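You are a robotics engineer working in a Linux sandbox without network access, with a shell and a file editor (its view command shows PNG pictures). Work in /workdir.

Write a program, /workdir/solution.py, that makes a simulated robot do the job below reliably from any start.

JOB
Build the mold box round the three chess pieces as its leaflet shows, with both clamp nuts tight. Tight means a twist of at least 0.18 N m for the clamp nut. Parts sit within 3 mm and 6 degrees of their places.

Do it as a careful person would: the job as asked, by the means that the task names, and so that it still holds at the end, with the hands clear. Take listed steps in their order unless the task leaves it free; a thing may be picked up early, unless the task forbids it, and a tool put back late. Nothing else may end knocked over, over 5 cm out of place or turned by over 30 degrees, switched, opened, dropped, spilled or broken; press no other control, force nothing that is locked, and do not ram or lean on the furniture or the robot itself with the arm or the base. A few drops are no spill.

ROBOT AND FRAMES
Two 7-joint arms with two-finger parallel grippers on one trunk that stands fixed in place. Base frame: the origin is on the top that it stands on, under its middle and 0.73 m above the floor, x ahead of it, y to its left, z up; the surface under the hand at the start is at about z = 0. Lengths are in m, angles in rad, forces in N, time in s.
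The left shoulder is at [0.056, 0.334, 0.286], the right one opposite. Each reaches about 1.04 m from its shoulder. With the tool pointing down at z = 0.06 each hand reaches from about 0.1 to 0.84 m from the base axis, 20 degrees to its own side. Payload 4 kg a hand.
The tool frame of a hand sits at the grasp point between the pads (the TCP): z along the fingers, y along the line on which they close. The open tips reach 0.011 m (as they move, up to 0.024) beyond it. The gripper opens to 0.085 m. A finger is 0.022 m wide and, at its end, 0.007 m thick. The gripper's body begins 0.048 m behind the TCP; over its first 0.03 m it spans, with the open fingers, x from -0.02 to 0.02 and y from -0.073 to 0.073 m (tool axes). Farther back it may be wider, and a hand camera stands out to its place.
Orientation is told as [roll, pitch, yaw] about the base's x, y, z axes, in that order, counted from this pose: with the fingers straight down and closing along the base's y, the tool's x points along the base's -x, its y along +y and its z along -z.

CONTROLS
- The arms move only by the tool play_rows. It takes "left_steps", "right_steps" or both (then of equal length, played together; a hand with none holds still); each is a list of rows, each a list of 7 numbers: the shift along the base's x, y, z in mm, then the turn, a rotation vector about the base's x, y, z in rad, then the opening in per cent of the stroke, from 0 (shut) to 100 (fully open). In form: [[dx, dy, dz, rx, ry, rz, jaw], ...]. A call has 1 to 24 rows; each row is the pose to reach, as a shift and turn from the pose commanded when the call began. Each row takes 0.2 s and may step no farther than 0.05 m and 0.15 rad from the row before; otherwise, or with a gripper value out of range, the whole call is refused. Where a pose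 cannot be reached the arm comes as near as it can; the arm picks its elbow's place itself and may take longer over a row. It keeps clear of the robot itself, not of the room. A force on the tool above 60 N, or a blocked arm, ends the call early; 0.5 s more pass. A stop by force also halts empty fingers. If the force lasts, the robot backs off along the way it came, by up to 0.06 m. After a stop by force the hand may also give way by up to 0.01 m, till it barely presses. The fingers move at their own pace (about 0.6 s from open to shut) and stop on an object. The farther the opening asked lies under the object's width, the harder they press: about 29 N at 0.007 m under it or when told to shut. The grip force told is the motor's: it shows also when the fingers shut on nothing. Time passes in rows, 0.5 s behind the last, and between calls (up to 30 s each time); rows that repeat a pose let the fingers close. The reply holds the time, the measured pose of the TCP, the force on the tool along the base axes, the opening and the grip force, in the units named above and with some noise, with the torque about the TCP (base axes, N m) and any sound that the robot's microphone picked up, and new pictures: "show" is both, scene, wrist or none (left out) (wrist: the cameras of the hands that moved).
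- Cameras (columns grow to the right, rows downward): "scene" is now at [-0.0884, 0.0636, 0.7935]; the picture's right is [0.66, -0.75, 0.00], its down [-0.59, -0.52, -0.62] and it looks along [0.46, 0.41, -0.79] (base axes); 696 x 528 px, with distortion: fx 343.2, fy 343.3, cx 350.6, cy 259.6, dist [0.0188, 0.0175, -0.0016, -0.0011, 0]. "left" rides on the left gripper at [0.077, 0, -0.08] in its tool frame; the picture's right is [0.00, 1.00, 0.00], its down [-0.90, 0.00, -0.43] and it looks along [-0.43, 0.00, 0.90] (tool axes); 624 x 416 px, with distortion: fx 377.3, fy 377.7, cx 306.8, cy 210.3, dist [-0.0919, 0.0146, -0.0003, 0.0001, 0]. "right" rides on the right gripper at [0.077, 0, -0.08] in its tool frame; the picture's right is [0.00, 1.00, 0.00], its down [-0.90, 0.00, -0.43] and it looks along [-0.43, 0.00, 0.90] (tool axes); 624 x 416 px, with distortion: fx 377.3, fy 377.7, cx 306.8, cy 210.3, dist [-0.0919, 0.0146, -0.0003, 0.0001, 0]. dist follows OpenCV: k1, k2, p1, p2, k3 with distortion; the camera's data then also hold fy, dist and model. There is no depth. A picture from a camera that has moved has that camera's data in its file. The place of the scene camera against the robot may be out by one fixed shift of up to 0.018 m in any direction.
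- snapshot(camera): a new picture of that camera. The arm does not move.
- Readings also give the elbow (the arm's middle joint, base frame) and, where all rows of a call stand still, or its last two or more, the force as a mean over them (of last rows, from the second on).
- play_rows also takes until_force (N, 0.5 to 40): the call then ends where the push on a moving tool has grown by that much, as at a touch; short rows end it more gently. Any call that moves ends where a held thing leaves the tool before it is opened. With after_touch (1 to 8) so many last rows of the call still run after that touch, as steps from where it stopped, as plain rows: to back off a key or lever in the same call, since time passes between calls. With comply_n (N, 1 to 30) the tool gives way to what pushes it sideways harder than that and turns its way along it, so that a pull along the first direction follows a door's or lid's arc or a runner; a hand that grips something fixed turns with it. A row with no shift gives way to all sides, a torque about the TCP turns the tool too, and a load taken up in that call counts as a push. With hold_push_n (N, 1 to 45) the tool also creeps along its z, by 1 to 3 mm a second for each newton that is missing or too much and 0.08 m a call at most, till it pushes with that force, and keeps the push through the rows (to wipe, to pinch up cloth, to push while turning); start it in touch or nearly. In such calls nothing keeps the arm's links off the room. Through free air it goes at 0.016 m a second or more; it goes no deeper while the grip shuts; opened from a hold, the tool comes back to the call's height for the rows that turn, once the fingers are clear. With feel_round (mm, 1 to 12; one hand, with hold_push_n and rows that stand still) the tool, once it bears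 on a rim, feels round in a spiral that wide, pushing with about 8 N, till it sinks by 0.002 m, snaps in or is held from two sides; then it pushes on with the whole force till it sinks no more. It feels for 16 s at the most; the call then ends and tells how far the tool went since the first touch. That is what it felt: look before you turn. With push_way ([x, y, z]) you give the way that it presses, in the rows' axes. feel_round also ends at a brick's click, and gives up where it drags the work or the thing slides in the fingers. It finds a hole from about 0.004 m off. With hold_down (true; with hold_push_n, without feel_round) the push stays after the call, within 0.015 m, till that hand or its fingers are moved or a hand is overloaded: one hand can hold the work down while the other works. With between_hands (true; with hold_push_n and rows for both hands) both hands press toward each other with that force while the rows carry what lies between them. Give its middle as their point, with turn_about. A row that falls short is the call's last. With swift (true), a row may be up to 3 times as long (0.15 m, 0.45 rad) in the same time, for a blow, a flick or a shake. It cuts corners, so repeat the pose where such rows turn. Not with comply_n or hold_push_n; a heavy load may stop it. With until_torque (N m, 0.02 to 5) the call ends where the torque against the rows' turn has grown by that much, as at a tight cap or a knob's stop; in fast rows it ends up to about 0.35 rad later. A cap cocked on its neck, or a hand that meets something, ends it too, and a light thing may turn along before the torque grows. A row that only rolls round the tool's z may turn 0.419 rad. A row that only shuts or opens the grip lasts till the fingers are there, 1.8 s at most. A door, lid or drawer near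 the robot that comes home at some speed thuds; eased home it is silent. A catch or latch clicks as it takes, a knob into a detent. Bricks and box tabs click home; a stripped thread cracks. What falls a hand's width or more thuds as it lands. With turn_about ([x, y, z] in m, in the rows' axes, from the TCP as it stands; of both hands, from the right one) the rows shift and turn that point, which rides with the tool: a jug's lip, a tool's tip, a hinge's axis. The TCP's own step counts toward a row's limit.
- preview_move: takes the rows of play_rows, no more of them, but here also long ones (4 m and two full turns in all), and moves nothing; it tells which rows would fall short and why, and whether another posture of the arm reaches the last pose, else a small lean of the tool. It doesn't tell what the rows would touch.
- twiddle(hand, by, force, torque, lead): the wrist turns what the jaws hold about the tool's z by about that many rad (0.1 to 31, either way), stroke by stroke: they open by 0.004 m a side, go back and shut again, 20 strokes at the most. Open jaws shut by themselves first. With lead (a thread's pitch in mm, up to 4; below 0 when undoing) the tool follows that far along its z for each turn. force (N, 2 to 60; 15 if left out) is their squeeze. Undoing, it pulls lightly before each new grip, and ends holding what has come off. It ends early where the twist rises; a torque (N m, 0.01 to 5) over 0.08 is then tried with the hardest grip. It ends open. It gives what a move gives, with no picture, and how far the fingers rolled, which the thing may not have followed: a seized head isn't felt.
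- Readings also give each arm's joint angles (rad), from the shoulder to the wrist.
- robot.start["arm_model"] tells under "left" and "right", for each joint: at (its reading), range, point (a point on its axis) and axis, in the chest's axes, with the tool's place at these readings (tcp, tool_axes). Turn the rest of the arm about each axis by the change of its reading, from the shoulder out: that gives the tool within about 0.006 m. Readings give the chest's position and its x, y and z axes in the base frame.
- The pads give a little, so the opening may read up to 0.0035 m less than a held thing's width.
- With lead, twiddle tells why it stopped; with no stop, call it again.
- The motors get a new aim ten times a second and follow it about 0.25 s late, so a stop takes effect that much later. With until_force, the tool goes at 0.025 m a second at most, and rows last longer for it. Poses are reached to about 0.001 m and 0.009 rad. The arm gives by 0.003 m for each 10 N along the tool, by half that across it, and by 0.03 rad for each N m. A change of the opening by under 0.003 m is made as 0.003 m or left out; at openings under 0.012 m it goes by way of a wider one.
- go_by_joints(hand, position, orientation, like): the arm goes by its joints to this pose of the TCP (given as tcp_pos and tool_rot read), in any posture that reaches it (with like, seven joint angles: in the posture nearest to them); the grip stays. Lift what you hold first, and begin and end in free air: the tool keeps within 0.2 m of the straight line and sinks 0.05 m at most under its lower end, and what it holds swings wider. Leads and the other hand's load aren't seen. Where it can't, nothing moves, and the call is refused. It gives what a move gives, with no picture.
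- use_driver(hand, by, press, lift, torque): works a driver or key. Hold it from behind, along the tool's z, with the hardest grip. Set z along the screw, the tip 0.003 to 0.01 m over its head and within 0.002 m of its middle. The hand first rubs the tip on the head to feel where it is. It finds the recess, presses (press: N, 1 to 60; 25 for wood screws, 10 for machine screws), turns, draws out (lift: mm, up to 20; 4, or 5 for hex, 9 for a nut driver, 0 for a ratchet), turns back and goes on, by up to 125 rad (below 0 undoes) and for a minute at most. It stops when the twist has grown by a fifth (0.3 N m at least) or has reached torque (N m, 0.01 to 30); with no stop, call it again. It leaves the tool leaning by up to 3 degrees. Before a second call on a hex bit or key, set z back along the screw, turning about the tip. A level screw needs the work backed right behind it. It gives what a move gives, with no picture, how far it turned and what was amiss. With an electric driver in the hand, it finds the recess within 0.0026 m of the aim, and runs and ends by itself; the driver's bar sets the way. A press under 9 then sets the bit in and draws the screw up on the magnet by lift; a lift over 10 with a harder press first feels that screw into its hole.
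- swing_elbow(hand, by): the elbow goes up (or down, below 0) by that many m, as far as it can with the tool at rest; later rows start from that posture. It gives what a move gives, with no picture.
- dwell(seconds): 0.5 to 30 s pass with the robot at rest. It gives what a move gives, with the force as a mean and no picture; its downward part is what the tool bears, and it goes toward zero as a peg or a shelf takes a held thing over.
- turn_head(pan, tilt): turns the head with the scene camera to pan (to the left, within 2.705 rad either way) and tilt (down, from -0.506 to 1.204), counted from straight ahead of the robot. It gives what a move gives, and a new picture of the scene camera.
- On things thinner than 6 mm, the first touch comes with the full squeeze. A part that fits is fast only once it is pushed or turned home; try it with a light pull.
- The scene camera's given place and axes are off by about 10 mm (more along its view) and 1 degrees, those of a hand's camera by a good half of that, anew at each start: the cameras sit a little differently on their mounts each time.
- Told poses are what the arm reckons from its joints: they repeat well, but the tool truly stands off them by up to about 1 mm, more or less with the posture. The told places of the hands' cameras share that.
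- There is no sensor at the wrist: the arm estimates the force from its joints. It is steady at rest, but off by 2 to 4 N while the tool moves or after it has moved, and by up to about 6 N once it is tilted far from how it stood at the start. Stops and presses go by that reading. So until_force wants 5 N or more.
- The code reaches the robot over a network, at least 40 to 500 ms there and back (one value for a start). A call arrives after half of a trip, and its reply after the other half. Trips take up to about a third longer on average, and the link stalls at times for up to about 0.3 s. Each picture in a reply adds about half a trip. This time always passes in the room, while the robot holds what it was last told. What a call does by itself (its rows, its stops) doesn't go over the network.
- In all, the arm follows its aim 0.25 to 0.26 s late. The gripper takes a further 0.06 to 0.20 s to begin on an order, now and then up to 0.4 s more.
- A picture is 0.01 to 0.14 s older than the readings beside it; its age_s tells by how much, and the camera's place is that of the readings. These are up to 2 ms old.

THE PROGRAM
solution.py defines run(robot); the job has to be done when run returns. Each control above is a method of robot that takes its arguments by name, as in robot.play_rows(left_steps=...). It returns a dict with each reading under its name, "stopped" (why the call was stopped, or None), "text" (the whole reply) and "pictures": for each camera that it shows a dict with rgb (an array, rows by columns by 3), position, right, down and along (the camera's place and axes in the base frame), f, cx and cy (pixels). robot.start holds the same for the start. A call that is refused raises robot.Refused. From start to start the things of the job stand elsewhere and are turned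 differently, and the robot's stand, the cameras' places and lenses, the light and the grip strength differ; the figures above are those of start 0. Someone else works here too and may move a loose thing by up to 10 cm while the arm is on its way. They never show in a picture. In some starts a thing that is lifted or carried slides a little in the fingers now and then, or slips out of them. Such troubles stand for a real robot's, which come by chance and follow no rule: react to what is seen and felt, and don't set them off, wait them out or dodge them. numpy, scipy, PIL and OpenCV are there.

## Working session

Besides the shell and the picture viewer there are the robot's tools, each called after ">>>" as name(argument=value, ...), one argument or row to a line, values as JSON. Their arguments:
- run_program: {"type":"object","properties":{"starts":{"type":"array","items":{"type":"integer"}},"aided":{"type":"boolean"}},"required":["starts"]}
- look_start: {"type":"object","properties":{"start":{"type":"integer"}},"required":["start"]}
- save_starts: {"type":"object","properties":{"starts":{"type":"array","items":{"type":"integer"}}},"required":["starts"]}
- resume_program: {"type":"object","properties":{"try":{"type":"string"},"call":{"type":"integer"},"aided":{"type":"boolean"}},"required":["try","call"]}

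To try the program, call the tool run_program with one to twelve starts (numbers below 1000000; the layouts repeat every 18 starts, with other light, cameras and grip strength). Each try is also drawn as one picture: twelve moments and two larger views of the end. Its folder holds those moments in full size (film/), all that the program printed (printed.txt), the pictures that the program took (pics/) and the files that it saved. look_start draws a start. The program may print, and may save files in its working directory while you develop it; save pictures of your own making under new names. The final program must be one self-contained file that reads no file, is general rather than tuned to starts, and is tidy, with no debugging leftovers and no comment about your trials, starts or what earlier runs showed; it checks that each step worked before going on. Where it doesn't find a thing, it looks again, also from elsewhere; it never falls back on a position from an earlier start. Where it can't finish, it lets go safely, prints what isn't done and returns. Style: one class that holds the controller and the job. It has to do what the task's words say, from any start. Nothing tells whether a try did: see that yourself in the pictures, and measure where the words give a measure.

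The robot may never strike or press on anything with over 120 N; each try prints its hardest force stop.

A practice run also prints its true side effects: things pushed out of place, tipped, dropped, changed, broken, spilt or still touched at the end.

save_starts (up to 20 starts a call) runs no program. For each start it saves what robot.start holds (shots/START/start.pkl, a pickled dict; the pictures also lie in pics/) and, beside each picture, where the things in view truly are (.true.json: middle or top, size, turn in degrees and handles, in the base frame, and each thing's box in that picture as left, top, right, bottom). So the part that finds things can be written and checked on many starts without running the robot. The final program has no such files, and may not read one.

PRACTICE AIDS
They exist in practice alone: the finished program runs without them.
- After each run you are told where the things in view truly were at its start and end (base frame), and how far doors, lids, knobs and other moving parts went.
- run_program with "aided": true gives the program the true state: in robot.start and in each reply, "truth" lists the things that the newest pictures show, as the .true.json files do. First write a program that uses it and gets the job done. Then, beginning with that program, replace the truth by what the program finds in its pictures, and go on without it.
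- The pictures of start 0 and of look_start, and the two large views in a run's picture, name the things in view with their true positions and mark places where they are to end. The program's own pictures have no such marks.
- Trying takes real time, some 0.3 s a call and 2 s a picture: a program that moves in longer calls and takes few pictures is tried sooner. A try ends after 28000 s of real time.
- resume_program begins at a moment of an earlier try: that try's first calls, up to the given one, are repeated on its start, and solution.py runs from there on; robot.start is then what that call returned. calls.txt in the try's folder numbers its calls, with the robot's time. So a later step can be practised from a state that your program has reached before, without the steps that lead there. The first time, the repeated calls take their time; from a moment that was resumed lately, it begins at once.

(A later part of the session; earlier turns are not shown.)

View /workdir/v/a.png

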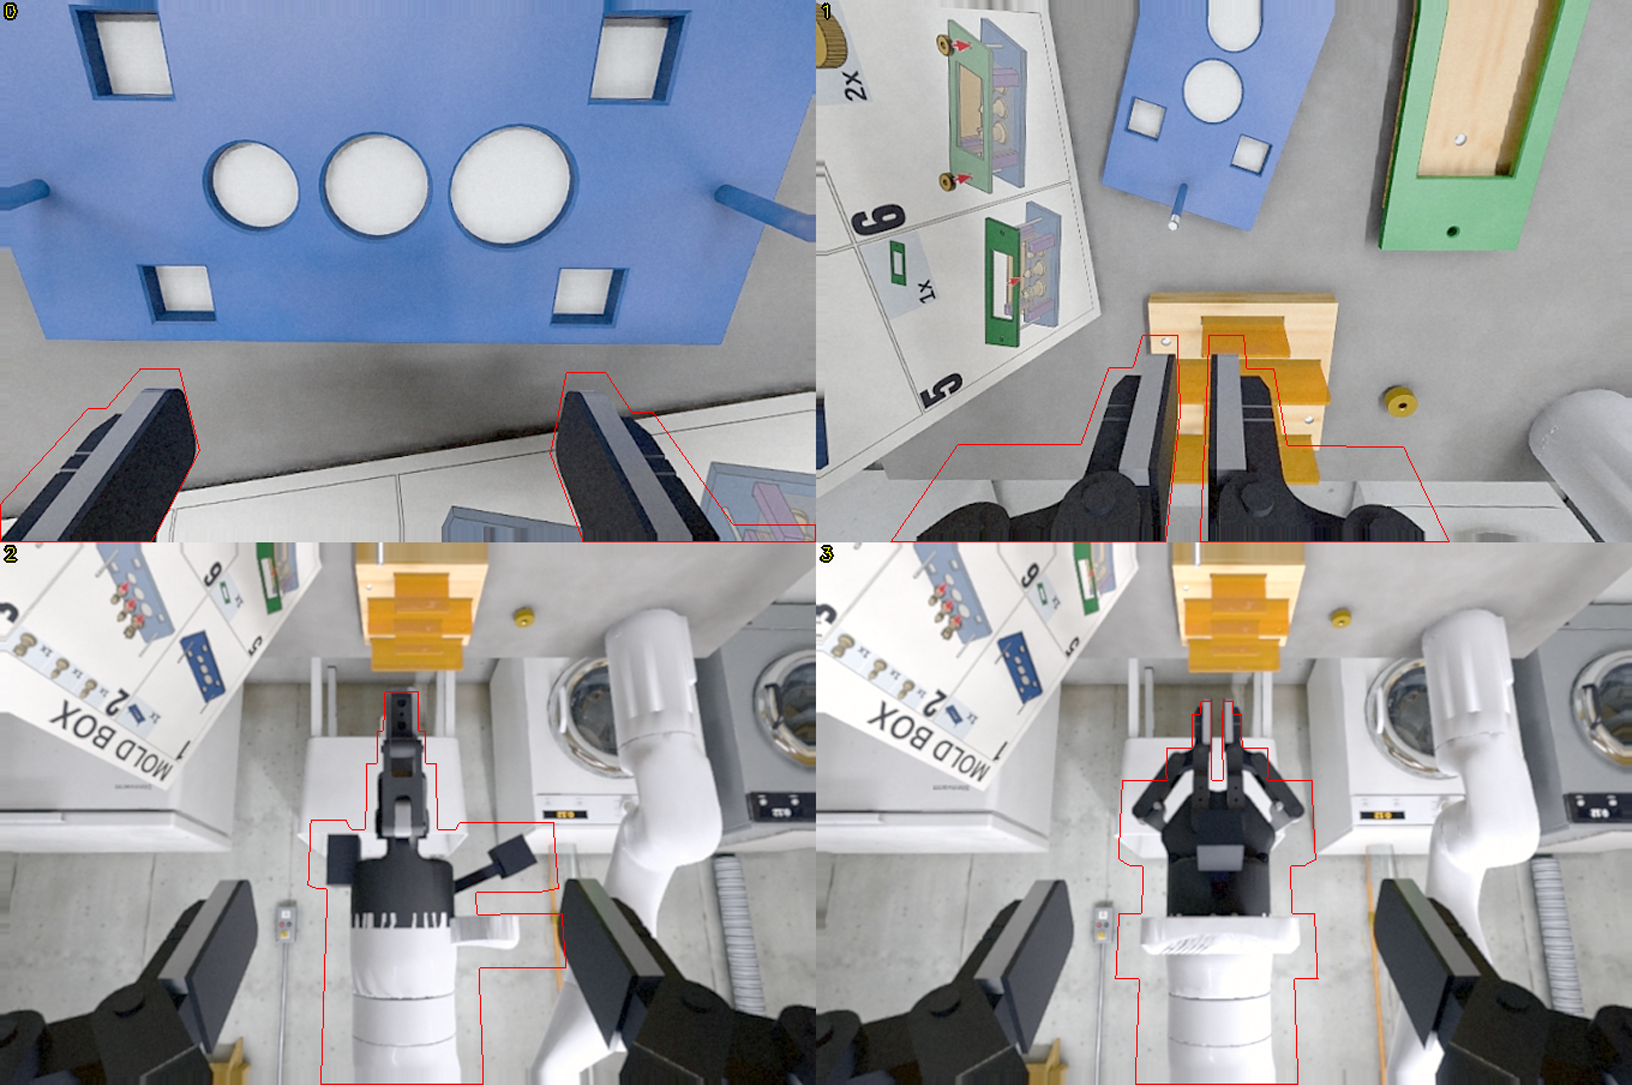

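```bash
cd /workdir && ls -la . src dev runs
```

```text
.:
total 48
drwxr-xr-x  9 agent agent 4096 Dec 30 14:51 .
drwxr-xr-x 22 root  root  4096 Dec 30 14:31 ..
drwxr-xr-x  2 agent agent 4096 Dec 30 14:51 dev
drwxr-xr-x  2 agent agent 4096 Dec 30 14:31 pics
drwxr-xr-x  5 agent agent 4096 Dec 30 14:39 runs
drwxr-xr-x 20 agent agent 4096 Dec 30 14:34 shots
-rw-r--r--  1 agent agent 4773 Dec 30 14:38 solution.py
drwxr-xr-x  2 agent agent 4096 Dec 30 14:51 src
drwxr-xr-x  3 agent agent 4096 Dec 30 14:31 start0
drwxr-xr-x  2 agent agent 4096 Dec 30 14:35 v

dev:
total 64
drwxr-xr-x 2 agent agent 4096 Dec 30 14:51 .
drwxr-xr-x 9 agent agent 4096 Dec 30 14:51 ..
-rw-r--r-- 1 agent agent 2340 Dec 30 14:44 basefit.pkl
-rwxr-xr-x 1 agent agent  166 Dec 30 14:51 build.sh
-rw-r--r-- 1 agent agent 1825 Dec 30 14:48 colours.py
-rw-r--r-- 1 agent agent 2191 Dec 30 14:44 fitbase.py
-rw-r--r-- 1 agent agent 3637 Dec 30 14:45 fitparts.py
-rw-r--r-- 1 agent agent 1162 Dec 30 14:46 fitrack.py
-rw-r--r-- 1 agent agent  639 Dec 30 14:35 lay.py
-rw-r--r-- 1 agent agent 1205 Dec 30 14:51 lib.py
-rw-r--r-- 1 agent agent 1992 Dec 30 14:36 lib0.py
-rw-r--r-- 1 agent agent 1091 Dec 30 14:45 rectpieces.py
-rw-r--r-- 1 agent agent  836 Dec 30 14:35 sheet.py
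-rw-r--r-- 1 agent agent 1858 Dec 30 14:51 t1.py
-rw-r--r-- 1 agent agent 6987 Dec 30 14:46 vis0.py

runs:
total 20
drwxr-xr-x 5 agent agent 4096 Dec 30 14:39 .
drwxr-xr-x 9 agent agent 4096 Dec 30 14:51 ..
drwxr-xr-x 3 agent agent 4096 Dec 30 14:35 002_start1
drwxr-xr-x 4 agent agent 4096 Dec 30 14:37 003_start7
drwxr-xr-x 4 agent agent 4096 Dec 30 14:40 004_start7

src:
total 48
drwxr-xr-x 2 agent agent  4096 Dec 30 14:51 .
drwxr-xr-x 9 agent agent  4096 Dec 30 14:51 ..
-rw-r--r-- 1 agent agent   624 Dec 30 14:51 00_head.py
-rw-r--r-- 1 agent agent  3925 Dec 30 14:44 10_geometry.py
-rw-r--r-- 1 agent agent  6289 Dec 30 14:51 20_models.py
-rw-r--r-- 1 agent agent  7091 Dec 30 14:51 30_arm.py
-rw-r--r-- 1 agent agent 12436 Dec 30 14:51 40_vision.py
```

```bash
cd /workdir && cat src/00_head.py src/10_geometry.py src/20_models.py
```

```text
"""Builds the mold box round the three chess pieces.

The order is the leaflet's: chess pieces, corner posts, walls, top frame, clamp nuts.
Parts are found by their colour and measured by fitting their outlines in the pictures
of the hand cameras, which are first calibrated on the mold base. Each part is looked at
before it is taken, again in the hand over its seat, and once more after it is let go.
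"""
from itertools import product
from types import SimpleNamespace

import cv2
import numpy as np
from scipy.optimize import least_squares
from scipy.spatial import Delaunay
from scipy.spatial.transform import Rotation


# ----------------------------------------------------------------------------
# Poses (4 x 4 matrices) and meshes
# ----------------------------------------------------------------------------

UP = np.array([0.0, 0.0, 1.0])
TOOL_DOWN = np.diag([-1.0, 1.0, -1.0])


def pose_of(position=(0, 0, 0), rotation=None):
    pose = np.eye(4)
    pose[:3, 3] = position
    if rotation is not None:
        pose[:3, :3] = rotation
    return pose


def turn(vector):
    return cv2.Rodrigues(np.asarray(vector, float))[0]


def turn_vector(rotation):
    return Rotation.from_matrix(rotation).as_rotvec()


def flat_pose(x, y, z=0.0, yaw=0.0):
    return pose_of((x, y, z), turn((0, 0, yaw)))


def nudge(six):
    """The pose of a shift (three numbers) and a turn (three more)."""
    return pose_of(six[:3], turn(six[3:]))


def shifted(pose, shift):
    return pose_of(pose[:3, 3] + shift, pose[:3, :3])


def inverse(pose):
    return pose_of(-pose[:3, :3].T @ pose[:3, 3], pose[:3, :3].T)


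def carry(pose, points):
    return np.asarray(points) @ pose[:3, :3].T + pose[:3, 3]


def yaw_of(pose):
    return np.arctan2(pose[1, 0], pose[0, 0])


def tilt_of(pose):
    return np.arccos(np.clip(pose[2, 2], -1, 1))


def apart(a, b):
    """Level distance between two poses."""
    return np.hypot(*(a[:2, 3] - b[:2, 3]))


def rectangle(half_x, half_y, x=0.0, y=0.0):
    return np.array([[-1, -1], [1, -1], [1, 1], [-1, 1]]) * [half_x, half_y] + [x, y]


def circle(radius, x=0.0, y=0.0, sides=32):
    angle = np.arange(sides) * 2 * np.pi / sides
    radius = radius * (1 + np.pi ** 2 / (3 * sides ** 2))
    return radius * np.c_[np.cos(angle), np.sin(angle)] + [x, y]


def solid(shell, *holes, colour):
    """A closed mesh in m from rings (z, anticlockwise polygon) in mm, listed bottom up."""
    points, faces, ends = [], [], ([], [])
    for k, rings in enumerate((shell,) + holes):
        n, first = len(rings[0][1]), len(points)
        for z, polygon in rings:
            points += [(x, y, z) for x, y in polygon]
        for low in range(first, len(points) - n, n):
            for i in range(n):
                a, b = low + i, low + (i + 1) % n
                pair = [(a, b, b + n), (a, b + n, a + n)]
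                faces += [face[::-1] for face in pair] if k else pair
        ends[0].append(np.arange(first, first + n))
        ends[1].append(np.arange(len(points) - n, len(points)))
    points = np.array(points, float)
    for loops, order in zip(ends, (-1, 1)):
        index = np.concatenate(loops)
        for face in index[Delaunay(points[index, :2]).simplices]:
            middle = tuple(points[face, :2].mean(0))
            inside = sum(cv2.pointPolygonTest(points[loop, :2].astype("f4"), middle, False) > 0
                         for loop in loops)
            if inside == 1:
                faces.append(tuple(face[::order]))
    return mesh_of(points / 1000, np.array(faces), np.full(len(faces), colour))


def block(half_x, half_y, low, high, x=0.0, y=0.0, *, colour):
    polygon = rectangle(half_x, half_y, x, y)
    return solid([(low, polygon), (high, polygon)], colour=colour)


def turned(profile, x=0.0, y=0.0, sides=32):
    """The rings of a lathe profile of (z, radius)."""
    return [(z, circle(radius, x, y, sides)) for z, radius in profile]


def mesh_of(points, faces, colours):
    owner = {(face[i], face[(i + 1) % 3]): k for k, face in enumerate(faces) for i in range(3)}
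    edges = [(a, b, k, owner[b, a]) for (a, b), k in owner.items() if a < b and (b, a) in owner]
    return SimpleNamespace(points=points, faces=faces, colours=colours, edges=np.array(edges))


def joined(*meshes):
    first = np.cumsum([0] + [len(mesh.points) for mesh in meshes])
    return mesh_of(np.vstack([mesh.points for mesh in meshes]),
                   np.vstack([mesh.faces + k for mesh, k in zip(meshes, first)]),
                   np.concatenate([mesh.colours for mesh in meshes]))


def surface_points(mesh, spacing=0.003):
    points = []
    for a, b, c in mesh.points[mesh.faces]:
        steps = int(np.linalg.norm([b - a, c - a, c - b], axis=1).max() / spacing) + 1
        u, v = np.array(np.triu_indices(steps + 1))[:, :, None] / steps
        points.append(a + u * (b - a) + (1 - v) * (c - a))
    points = np.vstack(points)
    return points[np.unique(np.round(points / spacing), axis=0, return_index=True)[1]]


# ----------------------------------------------------------------------------
# The kit. Shapes are given in mm, with the origin in the middle of the underside.
# ----------------------------------------------------------------------------

BLUE, WHITE, PURPLE, GREEN, IVORY, YELLOW, ORANGE, WOOD, STEEL, BLACK, PAPER = range(11)

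BASE_TOP, POCKET_FLOOR, SOCKET_FLOOR, WALL_TOP, FRAME_TOP, STUD_TOP = 14, 9, 6, 76, 84, 97
SOCKET_X, SOCKET_Y, STUD_X = 68, 36, 102
POCKETS = {"rook": (-39, 18.25), "bishop": (2, 15.75), "pawn": (39, 13.25)}
CORNERS = ((-1, -1), (1, -1), (1, 1), (-1, 1))
RACK_SLOTS = (("short wall", -60), ("long wall", -20), ("short wall", 20), ("long wall", 60))
RACK_FLOOR, RACK_TOP = 4, 18


def base_mesh():
    holes, floors = [], []
    for a, b in CORNERS:
        at = (a * SOCKET_X, b * SOCKET_Y)
        holes.append([(z, rectangle(half, half, *at))
                      for z, half in ((0, 10.1), (BASE_TOP - 1.5, 10.1), (BASE_TOP, 11.3))])
        floors.append(block(10.1, 10.1, 1, SOCKET_FLOOR, *at, colour=WHITE))
    for x, radius in POCKETS.values():
        holes.append(turned([(0, radius), (BASE_TOP - 1.5, radius), (BASE_TOP, radius + 1.2)], x))
        floors.append(solid(turned([(1, radius), (POCKET_FLOOR, radius)], x), colour=WHITE))
    studs = [solid(turned([(BASE_TOP, 3.3), (STUD_TOP, 3.3)], x, sides=8), colour=STEEL)
             for x in (-STUD_X, STUD_X)]
    slab = solid([(z, rectangle(118, 54)) for z in (0, BASE_TOP)], *holes, colour=BLUE)
    return joined(slab, *floors, *studs)


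def post_mesh():
    """A post with its grooves toward +x and +y."""
    def section(h, g):
        return np.array([(-h, -h), (h, -h), (h, -g), (5, -g), (5, g), (h, g),
                         (h, h), (g, h), (g, 5), (-g, 5), (-g, h), (-h, h)], float)
    return solid([(0, section(9.3, 3)), (1.5, section(9.9, 3)), (66.3, section(9.9, 3)),
                  (68.7, section(8.6, 4.2))], colour=PURPLE)


def wall_mesh(half):
    rings = ((0, half - 1, 1.7), (1.5, half, 2.5), (60.5, half, 2.5), (62, half - 1, 1.7))
    return solid([(z, rectangle(x, y)) for z, x, y in rings], colour=ORANGE)


def frame_mesh():
    bevel = ((0, 1.2), (1.5, 0), (6.5, 0), (8, 1.2))
    window = [(z, rectangle(63.8 + more, 32 + more)) for z, more in bevel]
    bores = [turned([(z, 3.35 + more) for z, more in bevel], x, sides=12) for x in (-STUD_X, STUD_X)]
    return solid([(z, rectangle(116, 48)) for z in (0, 8)], window, *bores, colour=GREEN)


def leaflet_mesh():
    """A leaflet that leans back from its foot on the x axis toward +y."""
    return solid([(0, rectangle(210, 96, 0, 96)), (265, rectangle(210, 2, 0, 134))], colour=PAPER)


def piece_mesh(*profile):
    return solid(turned(profile, sides=20), colour=IVORY)


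def kind_of(mesh, width=0, holds=(), deep=0, spins=1, turns=1, room=0, spacing=0.003):
    """A kind of thing and how it is held.

    width: between the pads; holds: points that the pads close on, `deep` above their tips;
    spins: ways for the hand to face; turns: ways that it fits its seat; room: extra opening.
    """
    low, high = mesh.points.min(0), mesh.points.max(0)
    return SimpleNamespace(
        mesh=mesh, cloud=surface_points(mesh, spacing), colour=mesh.colours[0],
        middle=(low + high) / 2, half=(high - low) / 2, width=width / 1000, deep=deep / 1000,
        holds=np.array(holds) / 1000, spins=spins, turns=turns, room=room / 1000)


ANY = 24
KINDS = {
    "base": kind_of(base_mesh(), spacing=0.004),
    "rack": kind_of(block(72, 75, 0, RACK_TOP, colour=WOOD), spacing=0.005),
    "leaflet": kind_of(leaflet_mesh(), spacing=0.012),
    "rook": kind_of(piece_mesh((0, 18), (7, 18), (8, 17), (12, 10.8), (36, 9.5), (36.2, 13.4),
                               (44, 13.4), (47, 12)), 27, [(0, 0, 41)], 11, ANY, ANY, 18),
    "bishop": kind_of(piece_mesh((0, 15.5), (7, 15.5), (8, 14.5), (12, 9.6), (33.2, 4.8), (33.4, 8.9),
                                 (35, 8.9), (35.2, 4.5), (40.6, 8.4), (43.6, 8.4), (55, 1.8)),
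                      18, [(0, 0, 37)], 11, ANY, ANY, 18),
    "pawn": kind_of(piece_mesh((0, 13), (7, 13), (8, 12), (12, 8.4), (27.2, 4.4), (27.4, 8.9), (29, 8.9),
                               (29.2, 4), (31.8, 6.6), (34.7, 7.8), (38.1, 7.8), (41, 6.6), (43.2, 4.2),
                               (44.4, 1.4)), 18, [(0, 0, 31)], 11, ANY, ANY, 18),
    "post": kind_of(post_mesh(), 20, [(0, 0, 57)], 12, 4, 1, 18),
    "long wall": kind_of(wall_mesh(62.5), 5, [(0, 0, 54)], 9, 2, 2, 18),
    "short wall": kind_of(wall_mesh(30.5), 5, [(0, 0, 54)], 6, 2, 2, 18),
    "frame": kind_of(frame_mesh(), 16, [(x, y, 4) for x in (0, -22, 22, -42, 42) for y in (-40, 40)],
                     3.3, 2, 2, 16),
    "nut": kind_of(solid(turned([(0, 13), (14, 13)], sides=24),
                         turned([(0, 4), (1.5, 3), (12.5, 3), (14, 4)], sides=12), colour=YELLOW),
                   26, [(0, 0, 7)], 4, ANY, ANY, 16),
}


def seat_of(kind, x, y, z, quarter_turns, mouth):
    """A part's place on the base, and how far above that place it first meets its guide."""
    return SimpleNamespace(kind=kind, pose=flat_pose(x / 1000, y / 1000, z / 1000, quarter_turns * np.pi / 2),
                           depth=(mouth - z) / 1000, part=None)


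def leaflet_steps():
    return [
        [seat_of(kind, x, 0, POCKET_FLOOR, 0, BASE_TOP) for kind, (x, _) in POCKETS.items()],
        [seat_of("post", a * SOCKET_X, b * SOCKET_Y, SOCKET_FLOOR, k, BASE_TOP)
         for k, (a, b) in enumerate(CORNERS)],
        [seat_of("short wall", x, 0, BASE_TOP, 1, WALL_TOP - 1) for x in (-SOCKET_X, SOCKET_X)]
        + [seat_of("long wall", 0, y, BASE_TOP, 0, WALL_TOP - 1) for y in (-SOCKET_Y, SOCKET_Y)],
        [seat_of("frame", 0, 0, WALL_TOP, 0, STUD_TOP)],
        [seat_of("nut", x, 0, FRAME_TOP, 0, STUD_TOP) for x in (-STUD_X, STUD_X)],
    ]
```

```bash
cd /workdir && cat src/30_arm.py src/40_vision.py
```

```text
# ----------------------------------------------------------------------------
# Gripper and arm
# ----------------------------------------------------------------------------

HANDS = ("left", "right")
STROKE = 0.085
CAMERA_AT = np.array([0.077, 0.0, -0.08])
CAMERA_LOOKS = np.array([-0.43, 0.0, 0.903])


def tip_reach(opening):
    """How far the finger tips stand beyond the TCP."""
    return np.sqrt(0.0575 ** 2 - (opening / 2 - 0.0057) ** 2) - 0.033


def gripper_boxes(opening):
    """The gripper as boxes (middle, half size) in the tool frame; the fingers come first."""
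    inner, tip = opening * 500, tip_reach(opening) * 1000
    finger = [(11, inner, inner + 7.5, tip - 38, tip), (8, inner + 7, inner + 14, tip - 40, tip - 9),
              (14, inner, inner + 32, tip - 58, tip - 38)]
    spans = [(-x, x, side * a, side * b, low, high) for x, a, b, low, high in finger for side in (-1, 1)]
    spans += [(-20, 20, -max(66, inner + 32), max(66, inner + 32), -95, min(tip - 58, -40)),
              (-45, 45, -45, 45, -330, -80), (-62, -38, -18, 18, -112, -68),
              (40, 104, -20, 20, -115, -70), (40, 95, -48, 48, -162, -132)]
    spans = np.array(spans).reshape(-1, 3, 2) / 1000
    return spans.mean(2), np.abs(np.diff(spans)[..., 0]) / 2


def finger_mesh(opening):
    middles, halves = (1000 * array[:6] for array in gripper_boxes(opening))
    return joined(*(block(h[0] + 1, h[1] + 0.5, m[2] - h[2], m[2] + h[2] + 1, m[0], m[1], colour=BLACK)
                    for m, h in zip(middles, halves)))


def box_gap(pose, boxes, cloud, within=0.04):
    """The least distance, up to `within`, between points and boxes that ride on a pose."""
    middles, halves = boxes
    points = carry(inverse(pose), cloud)
    near = (points > (middles - halves).min(0) - within) & (points < (middles + halves).max(0) + within)
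    beyond = np.abs(points[near.all(1)][:, None] - middles) - halves
    gaps = np.linalg.norm(np.maximum(beyond, 0), axis=2) + np.minimum(beyond.max(2), 0)
    return gaps.min(initial=within)


def lowest(pose, boxes):
    middles, halves = boxes
    return (carry(pose, middles)[:, 2] - halves @ np.abs(pose[2, :3])).min()


def tool_rotation(yaw, pitch=0.0, roll=0.0):
    return Rotation.from_euler("xyz", (roll, pitch, yaw)).as_matrix() @ TOOL_DOWN


def tool_angles(pose):
    """Roll, pitch and yaw as the robot tells them."""
    return Rotation.from_matrix(pose[:3, :3] @ TOOL_DOWN).as_euler("xyz")


def arm_of(model, chest):
    points = carry(chest, model["point"])
    axes = np.array(model["axis"]) @ chest[:3, :3].T
    tool = chest @ pose_of(model["tcp"], Rotation.from_matrix(np.array(model["tool_axes"]).T).as_matrix())
    return SimpleNamespace(at=np.array(model["at"]), limits=np.array(model["range"]), points=points,
                           axes=axes / np.linalg.norm(axes, axis=1)[:, None], tool=tool, shoulder=points[1])


def forward(arm, joints):
    """The tool's pose and its Jacobian."""
    rotation, shift, points, axes = np.eye(3), np.zeros(3), [], []
    for point, axis, angle in zip(arm.points, arm.axes, joints - arm.at):
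        points.append(rotation @ point + shift)
        axes.append(rotation @ axis)
        rotation = rotation @ turn(axis * angle)
        shift = points[-1] - rotation @ point
    tool = pose_of(shift, rotation) @ arm.tool
    return tool, np.vstack([np.cross(axes, tool[:3, 3] - np.array(points)).T, np.array(axes).T])


def follow(arm, joints, pose, rounds, mobility=np.ones(7)):
    """The joints that reach a pose by the least motion, or None."""
    for _ in range(rounds):
        tool, jacobian = forward(arm, joints)
        error = np.r_[pose[:3, 3] - tool[:3, 3], cv2.Rodrigues(pose[:3, :3] @ tool[:3, :3].T)[0][:, 0]]
        if np.abs(error).max() < 0.001:
            return joints
        jacobian = jacobian * mobility
        step = jacobian.T @ np.linalg.solve(jacobian @ jacobian.T + 1e-4 * np.eye(6), error)
        joints = joints + step * min(1, 0.6 / np.abs(step).max())
    return None


def slack(arm, joints):
    """How far the joints are from their ends; a nearly straight elbow counts as an end."""
    if joints is None:
        return -1.0
    return min((joints - arm.limits[:, 0]).min(), (arm.limits[:, 1] - joints).min(), (joints[3] - 0.2) / 2)


def upright_posture(arm, pose):
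    """The joints for a pose with the elbow up, or None."""
    wrist = pose[:3, 3] - pose[:3, 2] * np.linalg.norm(arm.points[5] - arm.tool[:3, 3]) - arm.shoulder
    if not 0.235 < np.linalg.norm(wrist) < 0.735:
        return None
    bearing, way = np.arctan2(wrist[1], wrist[0]), np.sign(arm.axes[0, 2])
    seed = [way * bearing, 0.6, 0, 1.6, 0, 0.95, np.pi - way * (bearing - tool_angles(pose)[2])]
    joints = follow(arm, np.array(seed), pose, 25, np.array([1, 1, 0, 1, 1, 1, 1]))
    return None if joints is None else (joints + np.pi) % (2 * np.pi) - np.pi


def route(start, goal, height, extra_turn, pivot=None):
    """Poses up to a height, across (straight, or round a pivot) and down to the goal."""
    first, last = tool_angles(start), tool_angles(goal)
    last[2] = first[2] + (last[2] - first[2] + np.pi) % (2 * np.pi) - np.pi + extra_turn
    a, b = (np.r_[pose[:2, 3], max(height, pose[2, 3])] for pose in (start, goal))
    path = line(start, pose_of(a, start[:3, :3]))
    count = int(max(np.linalg.norm(b - a) / 0.012, np.abs(last - first).max() / 0.06)) + 1
    for t in np.arange(1, count + 1) / count:
        at = a + t * (b - a)
        if pivot is not None:
            u, v = (complex(*(end[:2] - pivot[:2])) for end in (a, b))
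            spot = np.exp(np.log(u) + t * (np.log(v) - np.log(u)))
            at[:2] = pivot[:2] + [spot.real, spot.imag]
        path.append(pose_of(at, tool_rotation(*(first + t * (last - first))[::-1])))
    return path + line(path[-1], goal)[1:]


def between(a, b, t):
    rotation = turn(t * turn_vector(b[:3, :3] @ a[:3, :3].T)) @ a[:3, :3]
    return pose_of(a[:3, 3] + t * (b[:3, 3] - a[:3, 3]), rotation)


def step_between(a, b):
    """The shift and the turn from one pose to another, in base axes."""
    return np.r_[b[:3, 3] - a[:3, 3], turn_vector(b[:3, :3] @ a[:3, :3].T)]


def line(start, goal):
    step = step_between(start, goal)
    count = int(max(np.linalg.norm(step[:3]) / 0.012, np.linalg.norm(step[3:]) / 0.06)) + 1
    return [between(start, goal, t) for t in np.arange(count + 1) / count]


def paced(path, stride, eased):
    """One pose per row along a path, at most `stride` m and 0.125 rad apart."""
    steps = np.array([step_between(a, b) for a, b in zip(path, path[1:])])
    cost = np.maximum(np.linalg.norm(steps[:, :3], axis=1) / stride, np.linalg.norm(steps[:, 3:], axis=1) / 0.125)
    marks = np.r_[0, np.cumsum(cost + 1e-6)]
    speeds = np.ones(int(np.ceil(marks[-1])))
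    if eased:
        speeds = np.r_[0.4, speeds, 0.4]
    places = np.interp(np.cumsum(speeds) / speeds.sum() * marks[-1], marks, np.arange(len(path)))
    lows = np.minimum(places.astype(int), len(path) - 2)
    return [between(path[k], path[k + 1], at - k) for k, at in zip(lows, places)]


# ----------------------------------------------------------------------------
# Vision. A body is a pair (mesh, pose); a view is a picture without distortion.
# ----------------------------------------------------------------------------

# The mix of red, green and blue that falls off at the rim of each colour.
EDGE_KEYS = {BLUE: (-1, 0, 1), WHITE: (1, 0, 0), PURPLE: (0.8, -1, 0.2), GREEN: (-0.5, 1, -0.5),
             IVORY: (1, 0, -1), YELLOW: (1, 0, -1), ORANGE: (1, -0.5, -0.5), WOOD: (1, 0, -1)}
# Least hue, greatest hue and least saturation.
HUES = {BLUE: (205, 240, 0.3), PURPLE: (246, 290, 0.22), GREEN: (105, 160, 0.2), IVORY: (32, 58, 0.12),
        YELLOW: (32, 58, 0.16), ORANGE: (18, 42, 0.35), WOOD: (18, 45, 0.2)}


def white_balanced(rgb):
    """The picture with its commonest near-grey made grey."""
    sample = cv2.blur(rgb, (5, 5))[::4, ::4].reshape(-1, 3)
    sample = sample[(sample.min(1) > 35) & (sample.max(1) < 240)]
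    casts, cast = np.log(sample / sample[:, 1:2]), np.zeros(3)
    for radius in (0.22, 0.12, 0.07, 0.05, 0.04):
        near = casts[np.linalg.norm(casts - cast, axis=1) < radius]
        if len(near) > 50:
            cast = np.median(near, axis=0)
    return rgb / np.exp(cast).astype("f4")


def view_of(picture):
    height, width = picture["rgb"].shape[:2]
    f, border = picture["f"], np.array([28, 18])
    lens = np.array([[f, 0, picture["cx"]], [0, picture.get("fy", f), picture["cy"]], [0, 0, 1]])
    centre = lens[:2, 2] + border
    u, v = cv2.initUndistortRectifyMap(
        lens, np.array(picture.get("dist", np.zeros(5)), float), None,
        np.array([[f, 0, centre[0]], [0, f, centre[1]], [0, 0, 1]]),
        (width + 2 * border[0], height + 2 * border[1]), cv2.CV_32FC1)
    rgb = cv2.remap(white_balanced(picture["rgb"].astype("f4")), u, v, cv2.INTER_CUBIC,
                    borderMode=cv2.BORDER_REPLICATE)
    axes = np.array([picture["right"], picture["down"], picture["along"]]).T
    told = pose_of(picture["position"], Rotation.from_matrix(axes).as_matrix())
    hsv = cv2.cvtColor(cv2.GaussianBlur(np.maximum(rgb, 0), (0, 0), 0.9) / 255, cv2.COLOR_RGB2HSV)
    return SimpleNamespace(rgb=rgb, hsv=hsv, f=f, centre=centre, told=told, pose=told, fingers=[],
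                           valid=(u > 1) & (u < width - 2) & (v > 1) & (v < height - 2))


def colour_mask(view, colour):
    low, high, vivid = HUES[colour]
    hue, saturation, value = np.moveaxis(view.hsv, 2, 0)
    return (hue > low) & (hue < high) & (saturation > vivid) & (saturation * value > 0.035) & view.valid


def flatten(view, points):
    """Pixels of points in the camera's frame."""
    return points[..., :2] / np.maximum(points[..., 2:], 1e-3) * view.f + view.centre


def project(view, points):
    return flatten(view, carry(inverse(view.pose), points))


def on_level(view, pixel, z):
    ray = view.pose[:3, :3] @ np.r_[(np.asarray(pixel) - view.centre) / view.f, 1]
    return view.pose[:3, 3] + ray * (z - view.pose[2, 3]) / min(ray[2], -0.05)


def sample(image, pixels):
    grid = pixels.astype("f4")
    return cv2.remap(image.astype("f4", copy=False), grid[..., 0], grid[..., 1], cv2.INTER_LINEAR)


def front_faces(view, bodies):
    """The triangles that face the camera, in its frame, and their colours."""
    corners = np.concatenate([carry(inverse(view.pose) @ pose, mesh.points)[mesh.faces] for mesh, pose in bodies])
    front = np.linalg.det(corners) < -1e-14
    return corners[front], np.concatenate([mesh.colours for mesh, _ in bodies])[front]


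def first_hit(view, corners, pixels):
    """For each pixel the nearest triangle (or -1) and its depth."""
    flat = flatten(view, corners)
    near = np.flatnonzero(((flat.max(1) >= pixels.min(0)) & (flat.min(1) <= pixels.max(0))).all(1)
                          | (corners[..., 2].min(1) < 0.001))
    if not len(near):
        return np.full(len(pixels), -1), np.full(len(pixels), np.inf)
    rays = np.c_[(pixels - view.centre) / view.f, np.ones(len(pixels))].astype("f4")
    maps = np.linalg.inv(corners[near]).astype("f4")
    a, b, c = (rays @ maps[:, :, k].T for k in range(3))
    nearness = (a + b + c) * ((a >= 0) & (b >= 0) & (c >= 0))
    best = nearness.max(1)
    return np.where(best > 0, near[nearness.argmax(1)], -1), 1 / np.maximum(best, 1e-6)


def silhouette(view, bodies):
    mask = np.zeros(view.valid.shape, "u1")
    if bodies:
        corners = front_faces(view, bodies)[0]
        corners = corners[corners[..., 2].min(1) > 0.01]
        for triangle in np.round(flatten(view, corners) * 8).astype("i4"):
            cv2.fillConvexPoly(mask, triangle, 1, shift=3)
    return mask > 0


def outline(view, mesh, pose, others, count=260):
    """Points on a body's rim that are in sight, with the outward normal in the picture."""
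    points = carry(inverse(view.pose) @ pose, mesh.points)
    front = np.linalg.det(points[mesh.faces]) < 0
    a, b, face, other = mesh.edges.T
    rim = (front[face] != front[other]) & (np.minimum(points[a, 2], points[b, 2]) > 0.03)
    rim &= np.isin(mesh.colours[face], list(EDGE_KEYS))
    a, b, colour = np.where(front[face], a, b)[rim], np.where(front[face], b, a)[rim], mesh.colours[face[rim]]
    run = flatten(view, points[b]) - flatten(view, points[a])
    length = np.hypot(*run.T) + 1e-9
    spacing = np.clip(length.sum() / (3 * count), 1.5, 5.0)
    along = np.arange(spacing / 2, length.sum(), spacing)
    k = np.searchsorted(np.cumsum(length), along)
    t = 1 + (along - np.cumsum(length)[k]) / length[k]
    t = (t * points[a[k], 2] / (t * points[a[k], 2] + (1 - t) * points[b[k], 2]))[:, None]
    spots = points[a[k]] * (1 - t) + points[b[k]] * t
    pixels = flatten(view, spots)
    inside = ((pixels > 5) & (pixels < np.array(view.valid.shape[::-1]) - 6)).all(1)
    k, spots, pixels = k[inside], spots[inside], pixels[inside]
    normals, seen = np.c_[-run[k, 1], run[k, 0]] / length[k, None], np.ones(len(k), bool)
    if len(k):
        corners, colours = front_faces(view, [(mesh, pose)] + others + view.fingers)
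        colours = np.r_[colours, -1]
        seen = first_hit(view, corners, pixels + 0.05 * normals)[1] > spots[:, 2] - 0.001
        for offset in (-2, -1, 1, 3):
            beside = pixels + offset * normals
            there = colours[first_hit(view, corners, beside)[0]]
            seen &= ((there == colour[k]) == (offset < 0)) & (there != STEEL) & (there != BLACK)
            seen &= view.valid[beside[:, 1].astype(int), beside[:, 0].astype(int)]
    return SimpleNamespace(points=carry(inverse(pose) @ view.pose, spots[seen]), pixels=pixels[seen],
                           normals=normals[seen], colours=colour[k][seen])


def find_edges(view, rim, reach):
    """How far along its normal each rim point has an edge in the picture, and how clear that is."""
    steps = np.arange(-reach - 1.5, reach + 1.51, 0.5)
    lines = rim.pixels[:, None] + steps[:, None] * rim.normals[:, None]
    sideways = (rim.normals[:, ::-1] * [1, -1])[:, None]
    profiles = np.mean([sample(view.rgb, lines + side * sideways) for side in (-1.2, 0, 1.2)], axis=0)
    key = np.einsum("nsc,nc->ns", profiles, np.array([EDGE_KEYS[colour] for colour in rim.colours]))
    drop = (key[:, :-4] + key[:, 1:-3] - key[:, 3:-1] - key[:, 4:]) / 2
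    before, here, after, offsets = drop[:, :-2], drop[:, 1:-1], drop[:, 2:], steps[3:-3]
    peaks = np.where((here >= before) & (here > after), here, 0)
    best = np.arange(len(key)), (peaks * np.exp(-0.5 * (offsets / reach) ** 2)).argmax(1)
    bend = np.minimum(before[best] - 2 * here[best] + after[best], -1e-6)
    offset = offsets[best[1]] + np.clip(0.25 * (before[best] - after[best]) / bend, -0.25, 0.25)
    return offset, np.clip((peaks[best] - 3) / 8, 0, 1)


def fit(views, mesh, pose, doubt, others=(), reaches=(8, 4, 2.5), axes=None):
    """Moves a body till its rim lies on the edges in the pictures.

    doubt: how far it may be from `pose` (three shifts and three turns, about the pose `axes`).
    The result's support is the share of the rim that the pictures bear out.
    """
    axes = pose_of(pose[:3, 3]) if axes is None else axes
    local, state = inverse(axes) @ pose, np.zeros(7)
    scale = np.r_[doubt, 0.25]
    result = SimpleNamespace(pose=pose, support=0.0, count=0, miss=np.inf)
    for reach in reaches:
        rows, offsets, weights = [], [], []
        for view in views:
            rim = outline(view, mesh, result.pose, list(others))
            if len(rim.pixels):
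                offset, weight = find_edges(view, rim, reach)
                seen = carry(inverse(view.pose) @ result.pose, rim.points)
                pull = np.c_[rim.normals, -(rim.normals * seen[:, :2]).sum(1) / seen[:, 2]] * view.f / seen[:, 2:]
                pull = pull @ (view.pose[:3, :3].T @ axes[:3, :3])
                lever = carry(inverse(axes) @ result.pose, rim.points) - state[:3]
                rows.append(np.c_[pull, np.cross(lever, pull), rim.colours != WHITE])
                offsets.append(offset - state[6] * (rim.colours != WHITE))
                weights.append(weight)
        if sum(map(len, rows)) < 12:
            return SimpleNamespace(pose=pose, support=0.0, count=0, miss=np.inf)
        rows, offsets, weights = np.vstack(rows) * scale, np.concatenate(offsets), np.concatenate(weights)
        trust, step = min(1.0, 60 / len(rows)) / 0.3 ** 2, np.zeros(7)
        for width in np.geomspace(reach, max(0.5, reach / 5), 5):
            robust = trust * weights / (1 + ((offsets - rows @ step) / width) ** 2) ** 2
            step = np.linalg.solve((rows.T * robust) @ rows + np.eye(7), (rows.T * robust) @ offsets - state / scale)
        state = state + step * scale
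        misses = np.abs(offsets - rows @ step)
        result = SimpleNamespace(pose=axes @ nudge(state[:6]) @ local, count=len(rows),
                                 support=np.mean((misses < 1.0) & (weights > 0.2)),
                                 miss=np.mean(np.where(weights > 0.2, np.minimum(misses, 2), 2)))
    return result


def doubt_of(level, height, tilt, yaw):
    """Doubts in mm and degrees as the six numbers that `fit` takes."""
    return np.r_[np.array([level, level, height]) / 1000, np.radians([tilt, tilt, yaw])]


def overlap(view, mesh, pose, others=()):
    """The share of a body's pixels in sight that have its colour, and how many are in sight."""
    mine = silhouette(view, [(mesh, pose)]) & view.valid
    pixels = np.argwhere(mine)[:, ::-1].astype(float)
    if len(pixels) < 10:
        return 0.0, 0
    some = pixels[::len(pixels) // 300 + 1]
    corners, colours = front_faces(view, [(mesh, pose)] + list(others) + view.fingers)
    hit = first_hit(view, corners, some)[0]
    own = (hit >= 0) & (hit < len(front_faces(view, [(mesh, pose)])[0])) & (colours[hit] == mesh.colours[0])
    if own.sum() < 5:
        return 0.0, 0
    u, v = some[own].astype(int).T
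    return colour_mask(view, mesh.colours[0])[v, u].mean(), int(own.mean() * len(pixels))


def match_flat(view, kind, top, others=(), cell=0.004):
    """The pose of a flat thing that agrees best with its colour seen from above, and the agreement."""
    known = view.valid & ~silhouette(view, list(others) + view.fingers)
    field = (2.0 * colour_mask(view, kind.colour) - 1) * known
    reach = np.arange(-0.7, 0.7, cell)
    middle = on_level(view, view.centre, top)
    ground = np.dstack(np.meshgrid(middle[0] + reach, middle[1] + reach, [top])).reshape(len(reach), -1, 3)
    field = sample(field, project(view, ground))
    half = int(np.hypot(*kind.half[:2]) / cell) + 6
    faces = kind.mesh.points[kind.mesh.faces[kind.mesh.colours == kind.colour]]
    faces = faces[np.abs(faces[..., 2] - faces[..., 2].max()).max(1) < 1e-6][..., :2]
    best = (-np.inf, None)
    for yaw in np.radians(np.arange(0, 180, 4)):
        shape = np.zeros((2 * half + 1,) * 2, "u1")
        for triangle in (faces @ turn((0, 0, yaw))[:2, :2].T / cell + half) * 8:
            cv2.fillConvexPoly(shape, np.round(triangle).astype("i4"), 1, shift=3)
        border = cv2.dilate(shape, np.ones((9, 9))) - shape
        scores = cv2.matchTemplate(field, (shape / shape.sum() - border / border.sum()).astype("f4") / 2, cv2.TM_CCORR)
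        v, u = np.unravel_index(scores.argmax(), scores.shape)
        if scores[v, u] > best[0]:
            best = (scores[v, u], flat_pose(*ground[v + half, u + half, :2], top - 2 * kind.half[2], yaw))
    return best[1], best[0]
```

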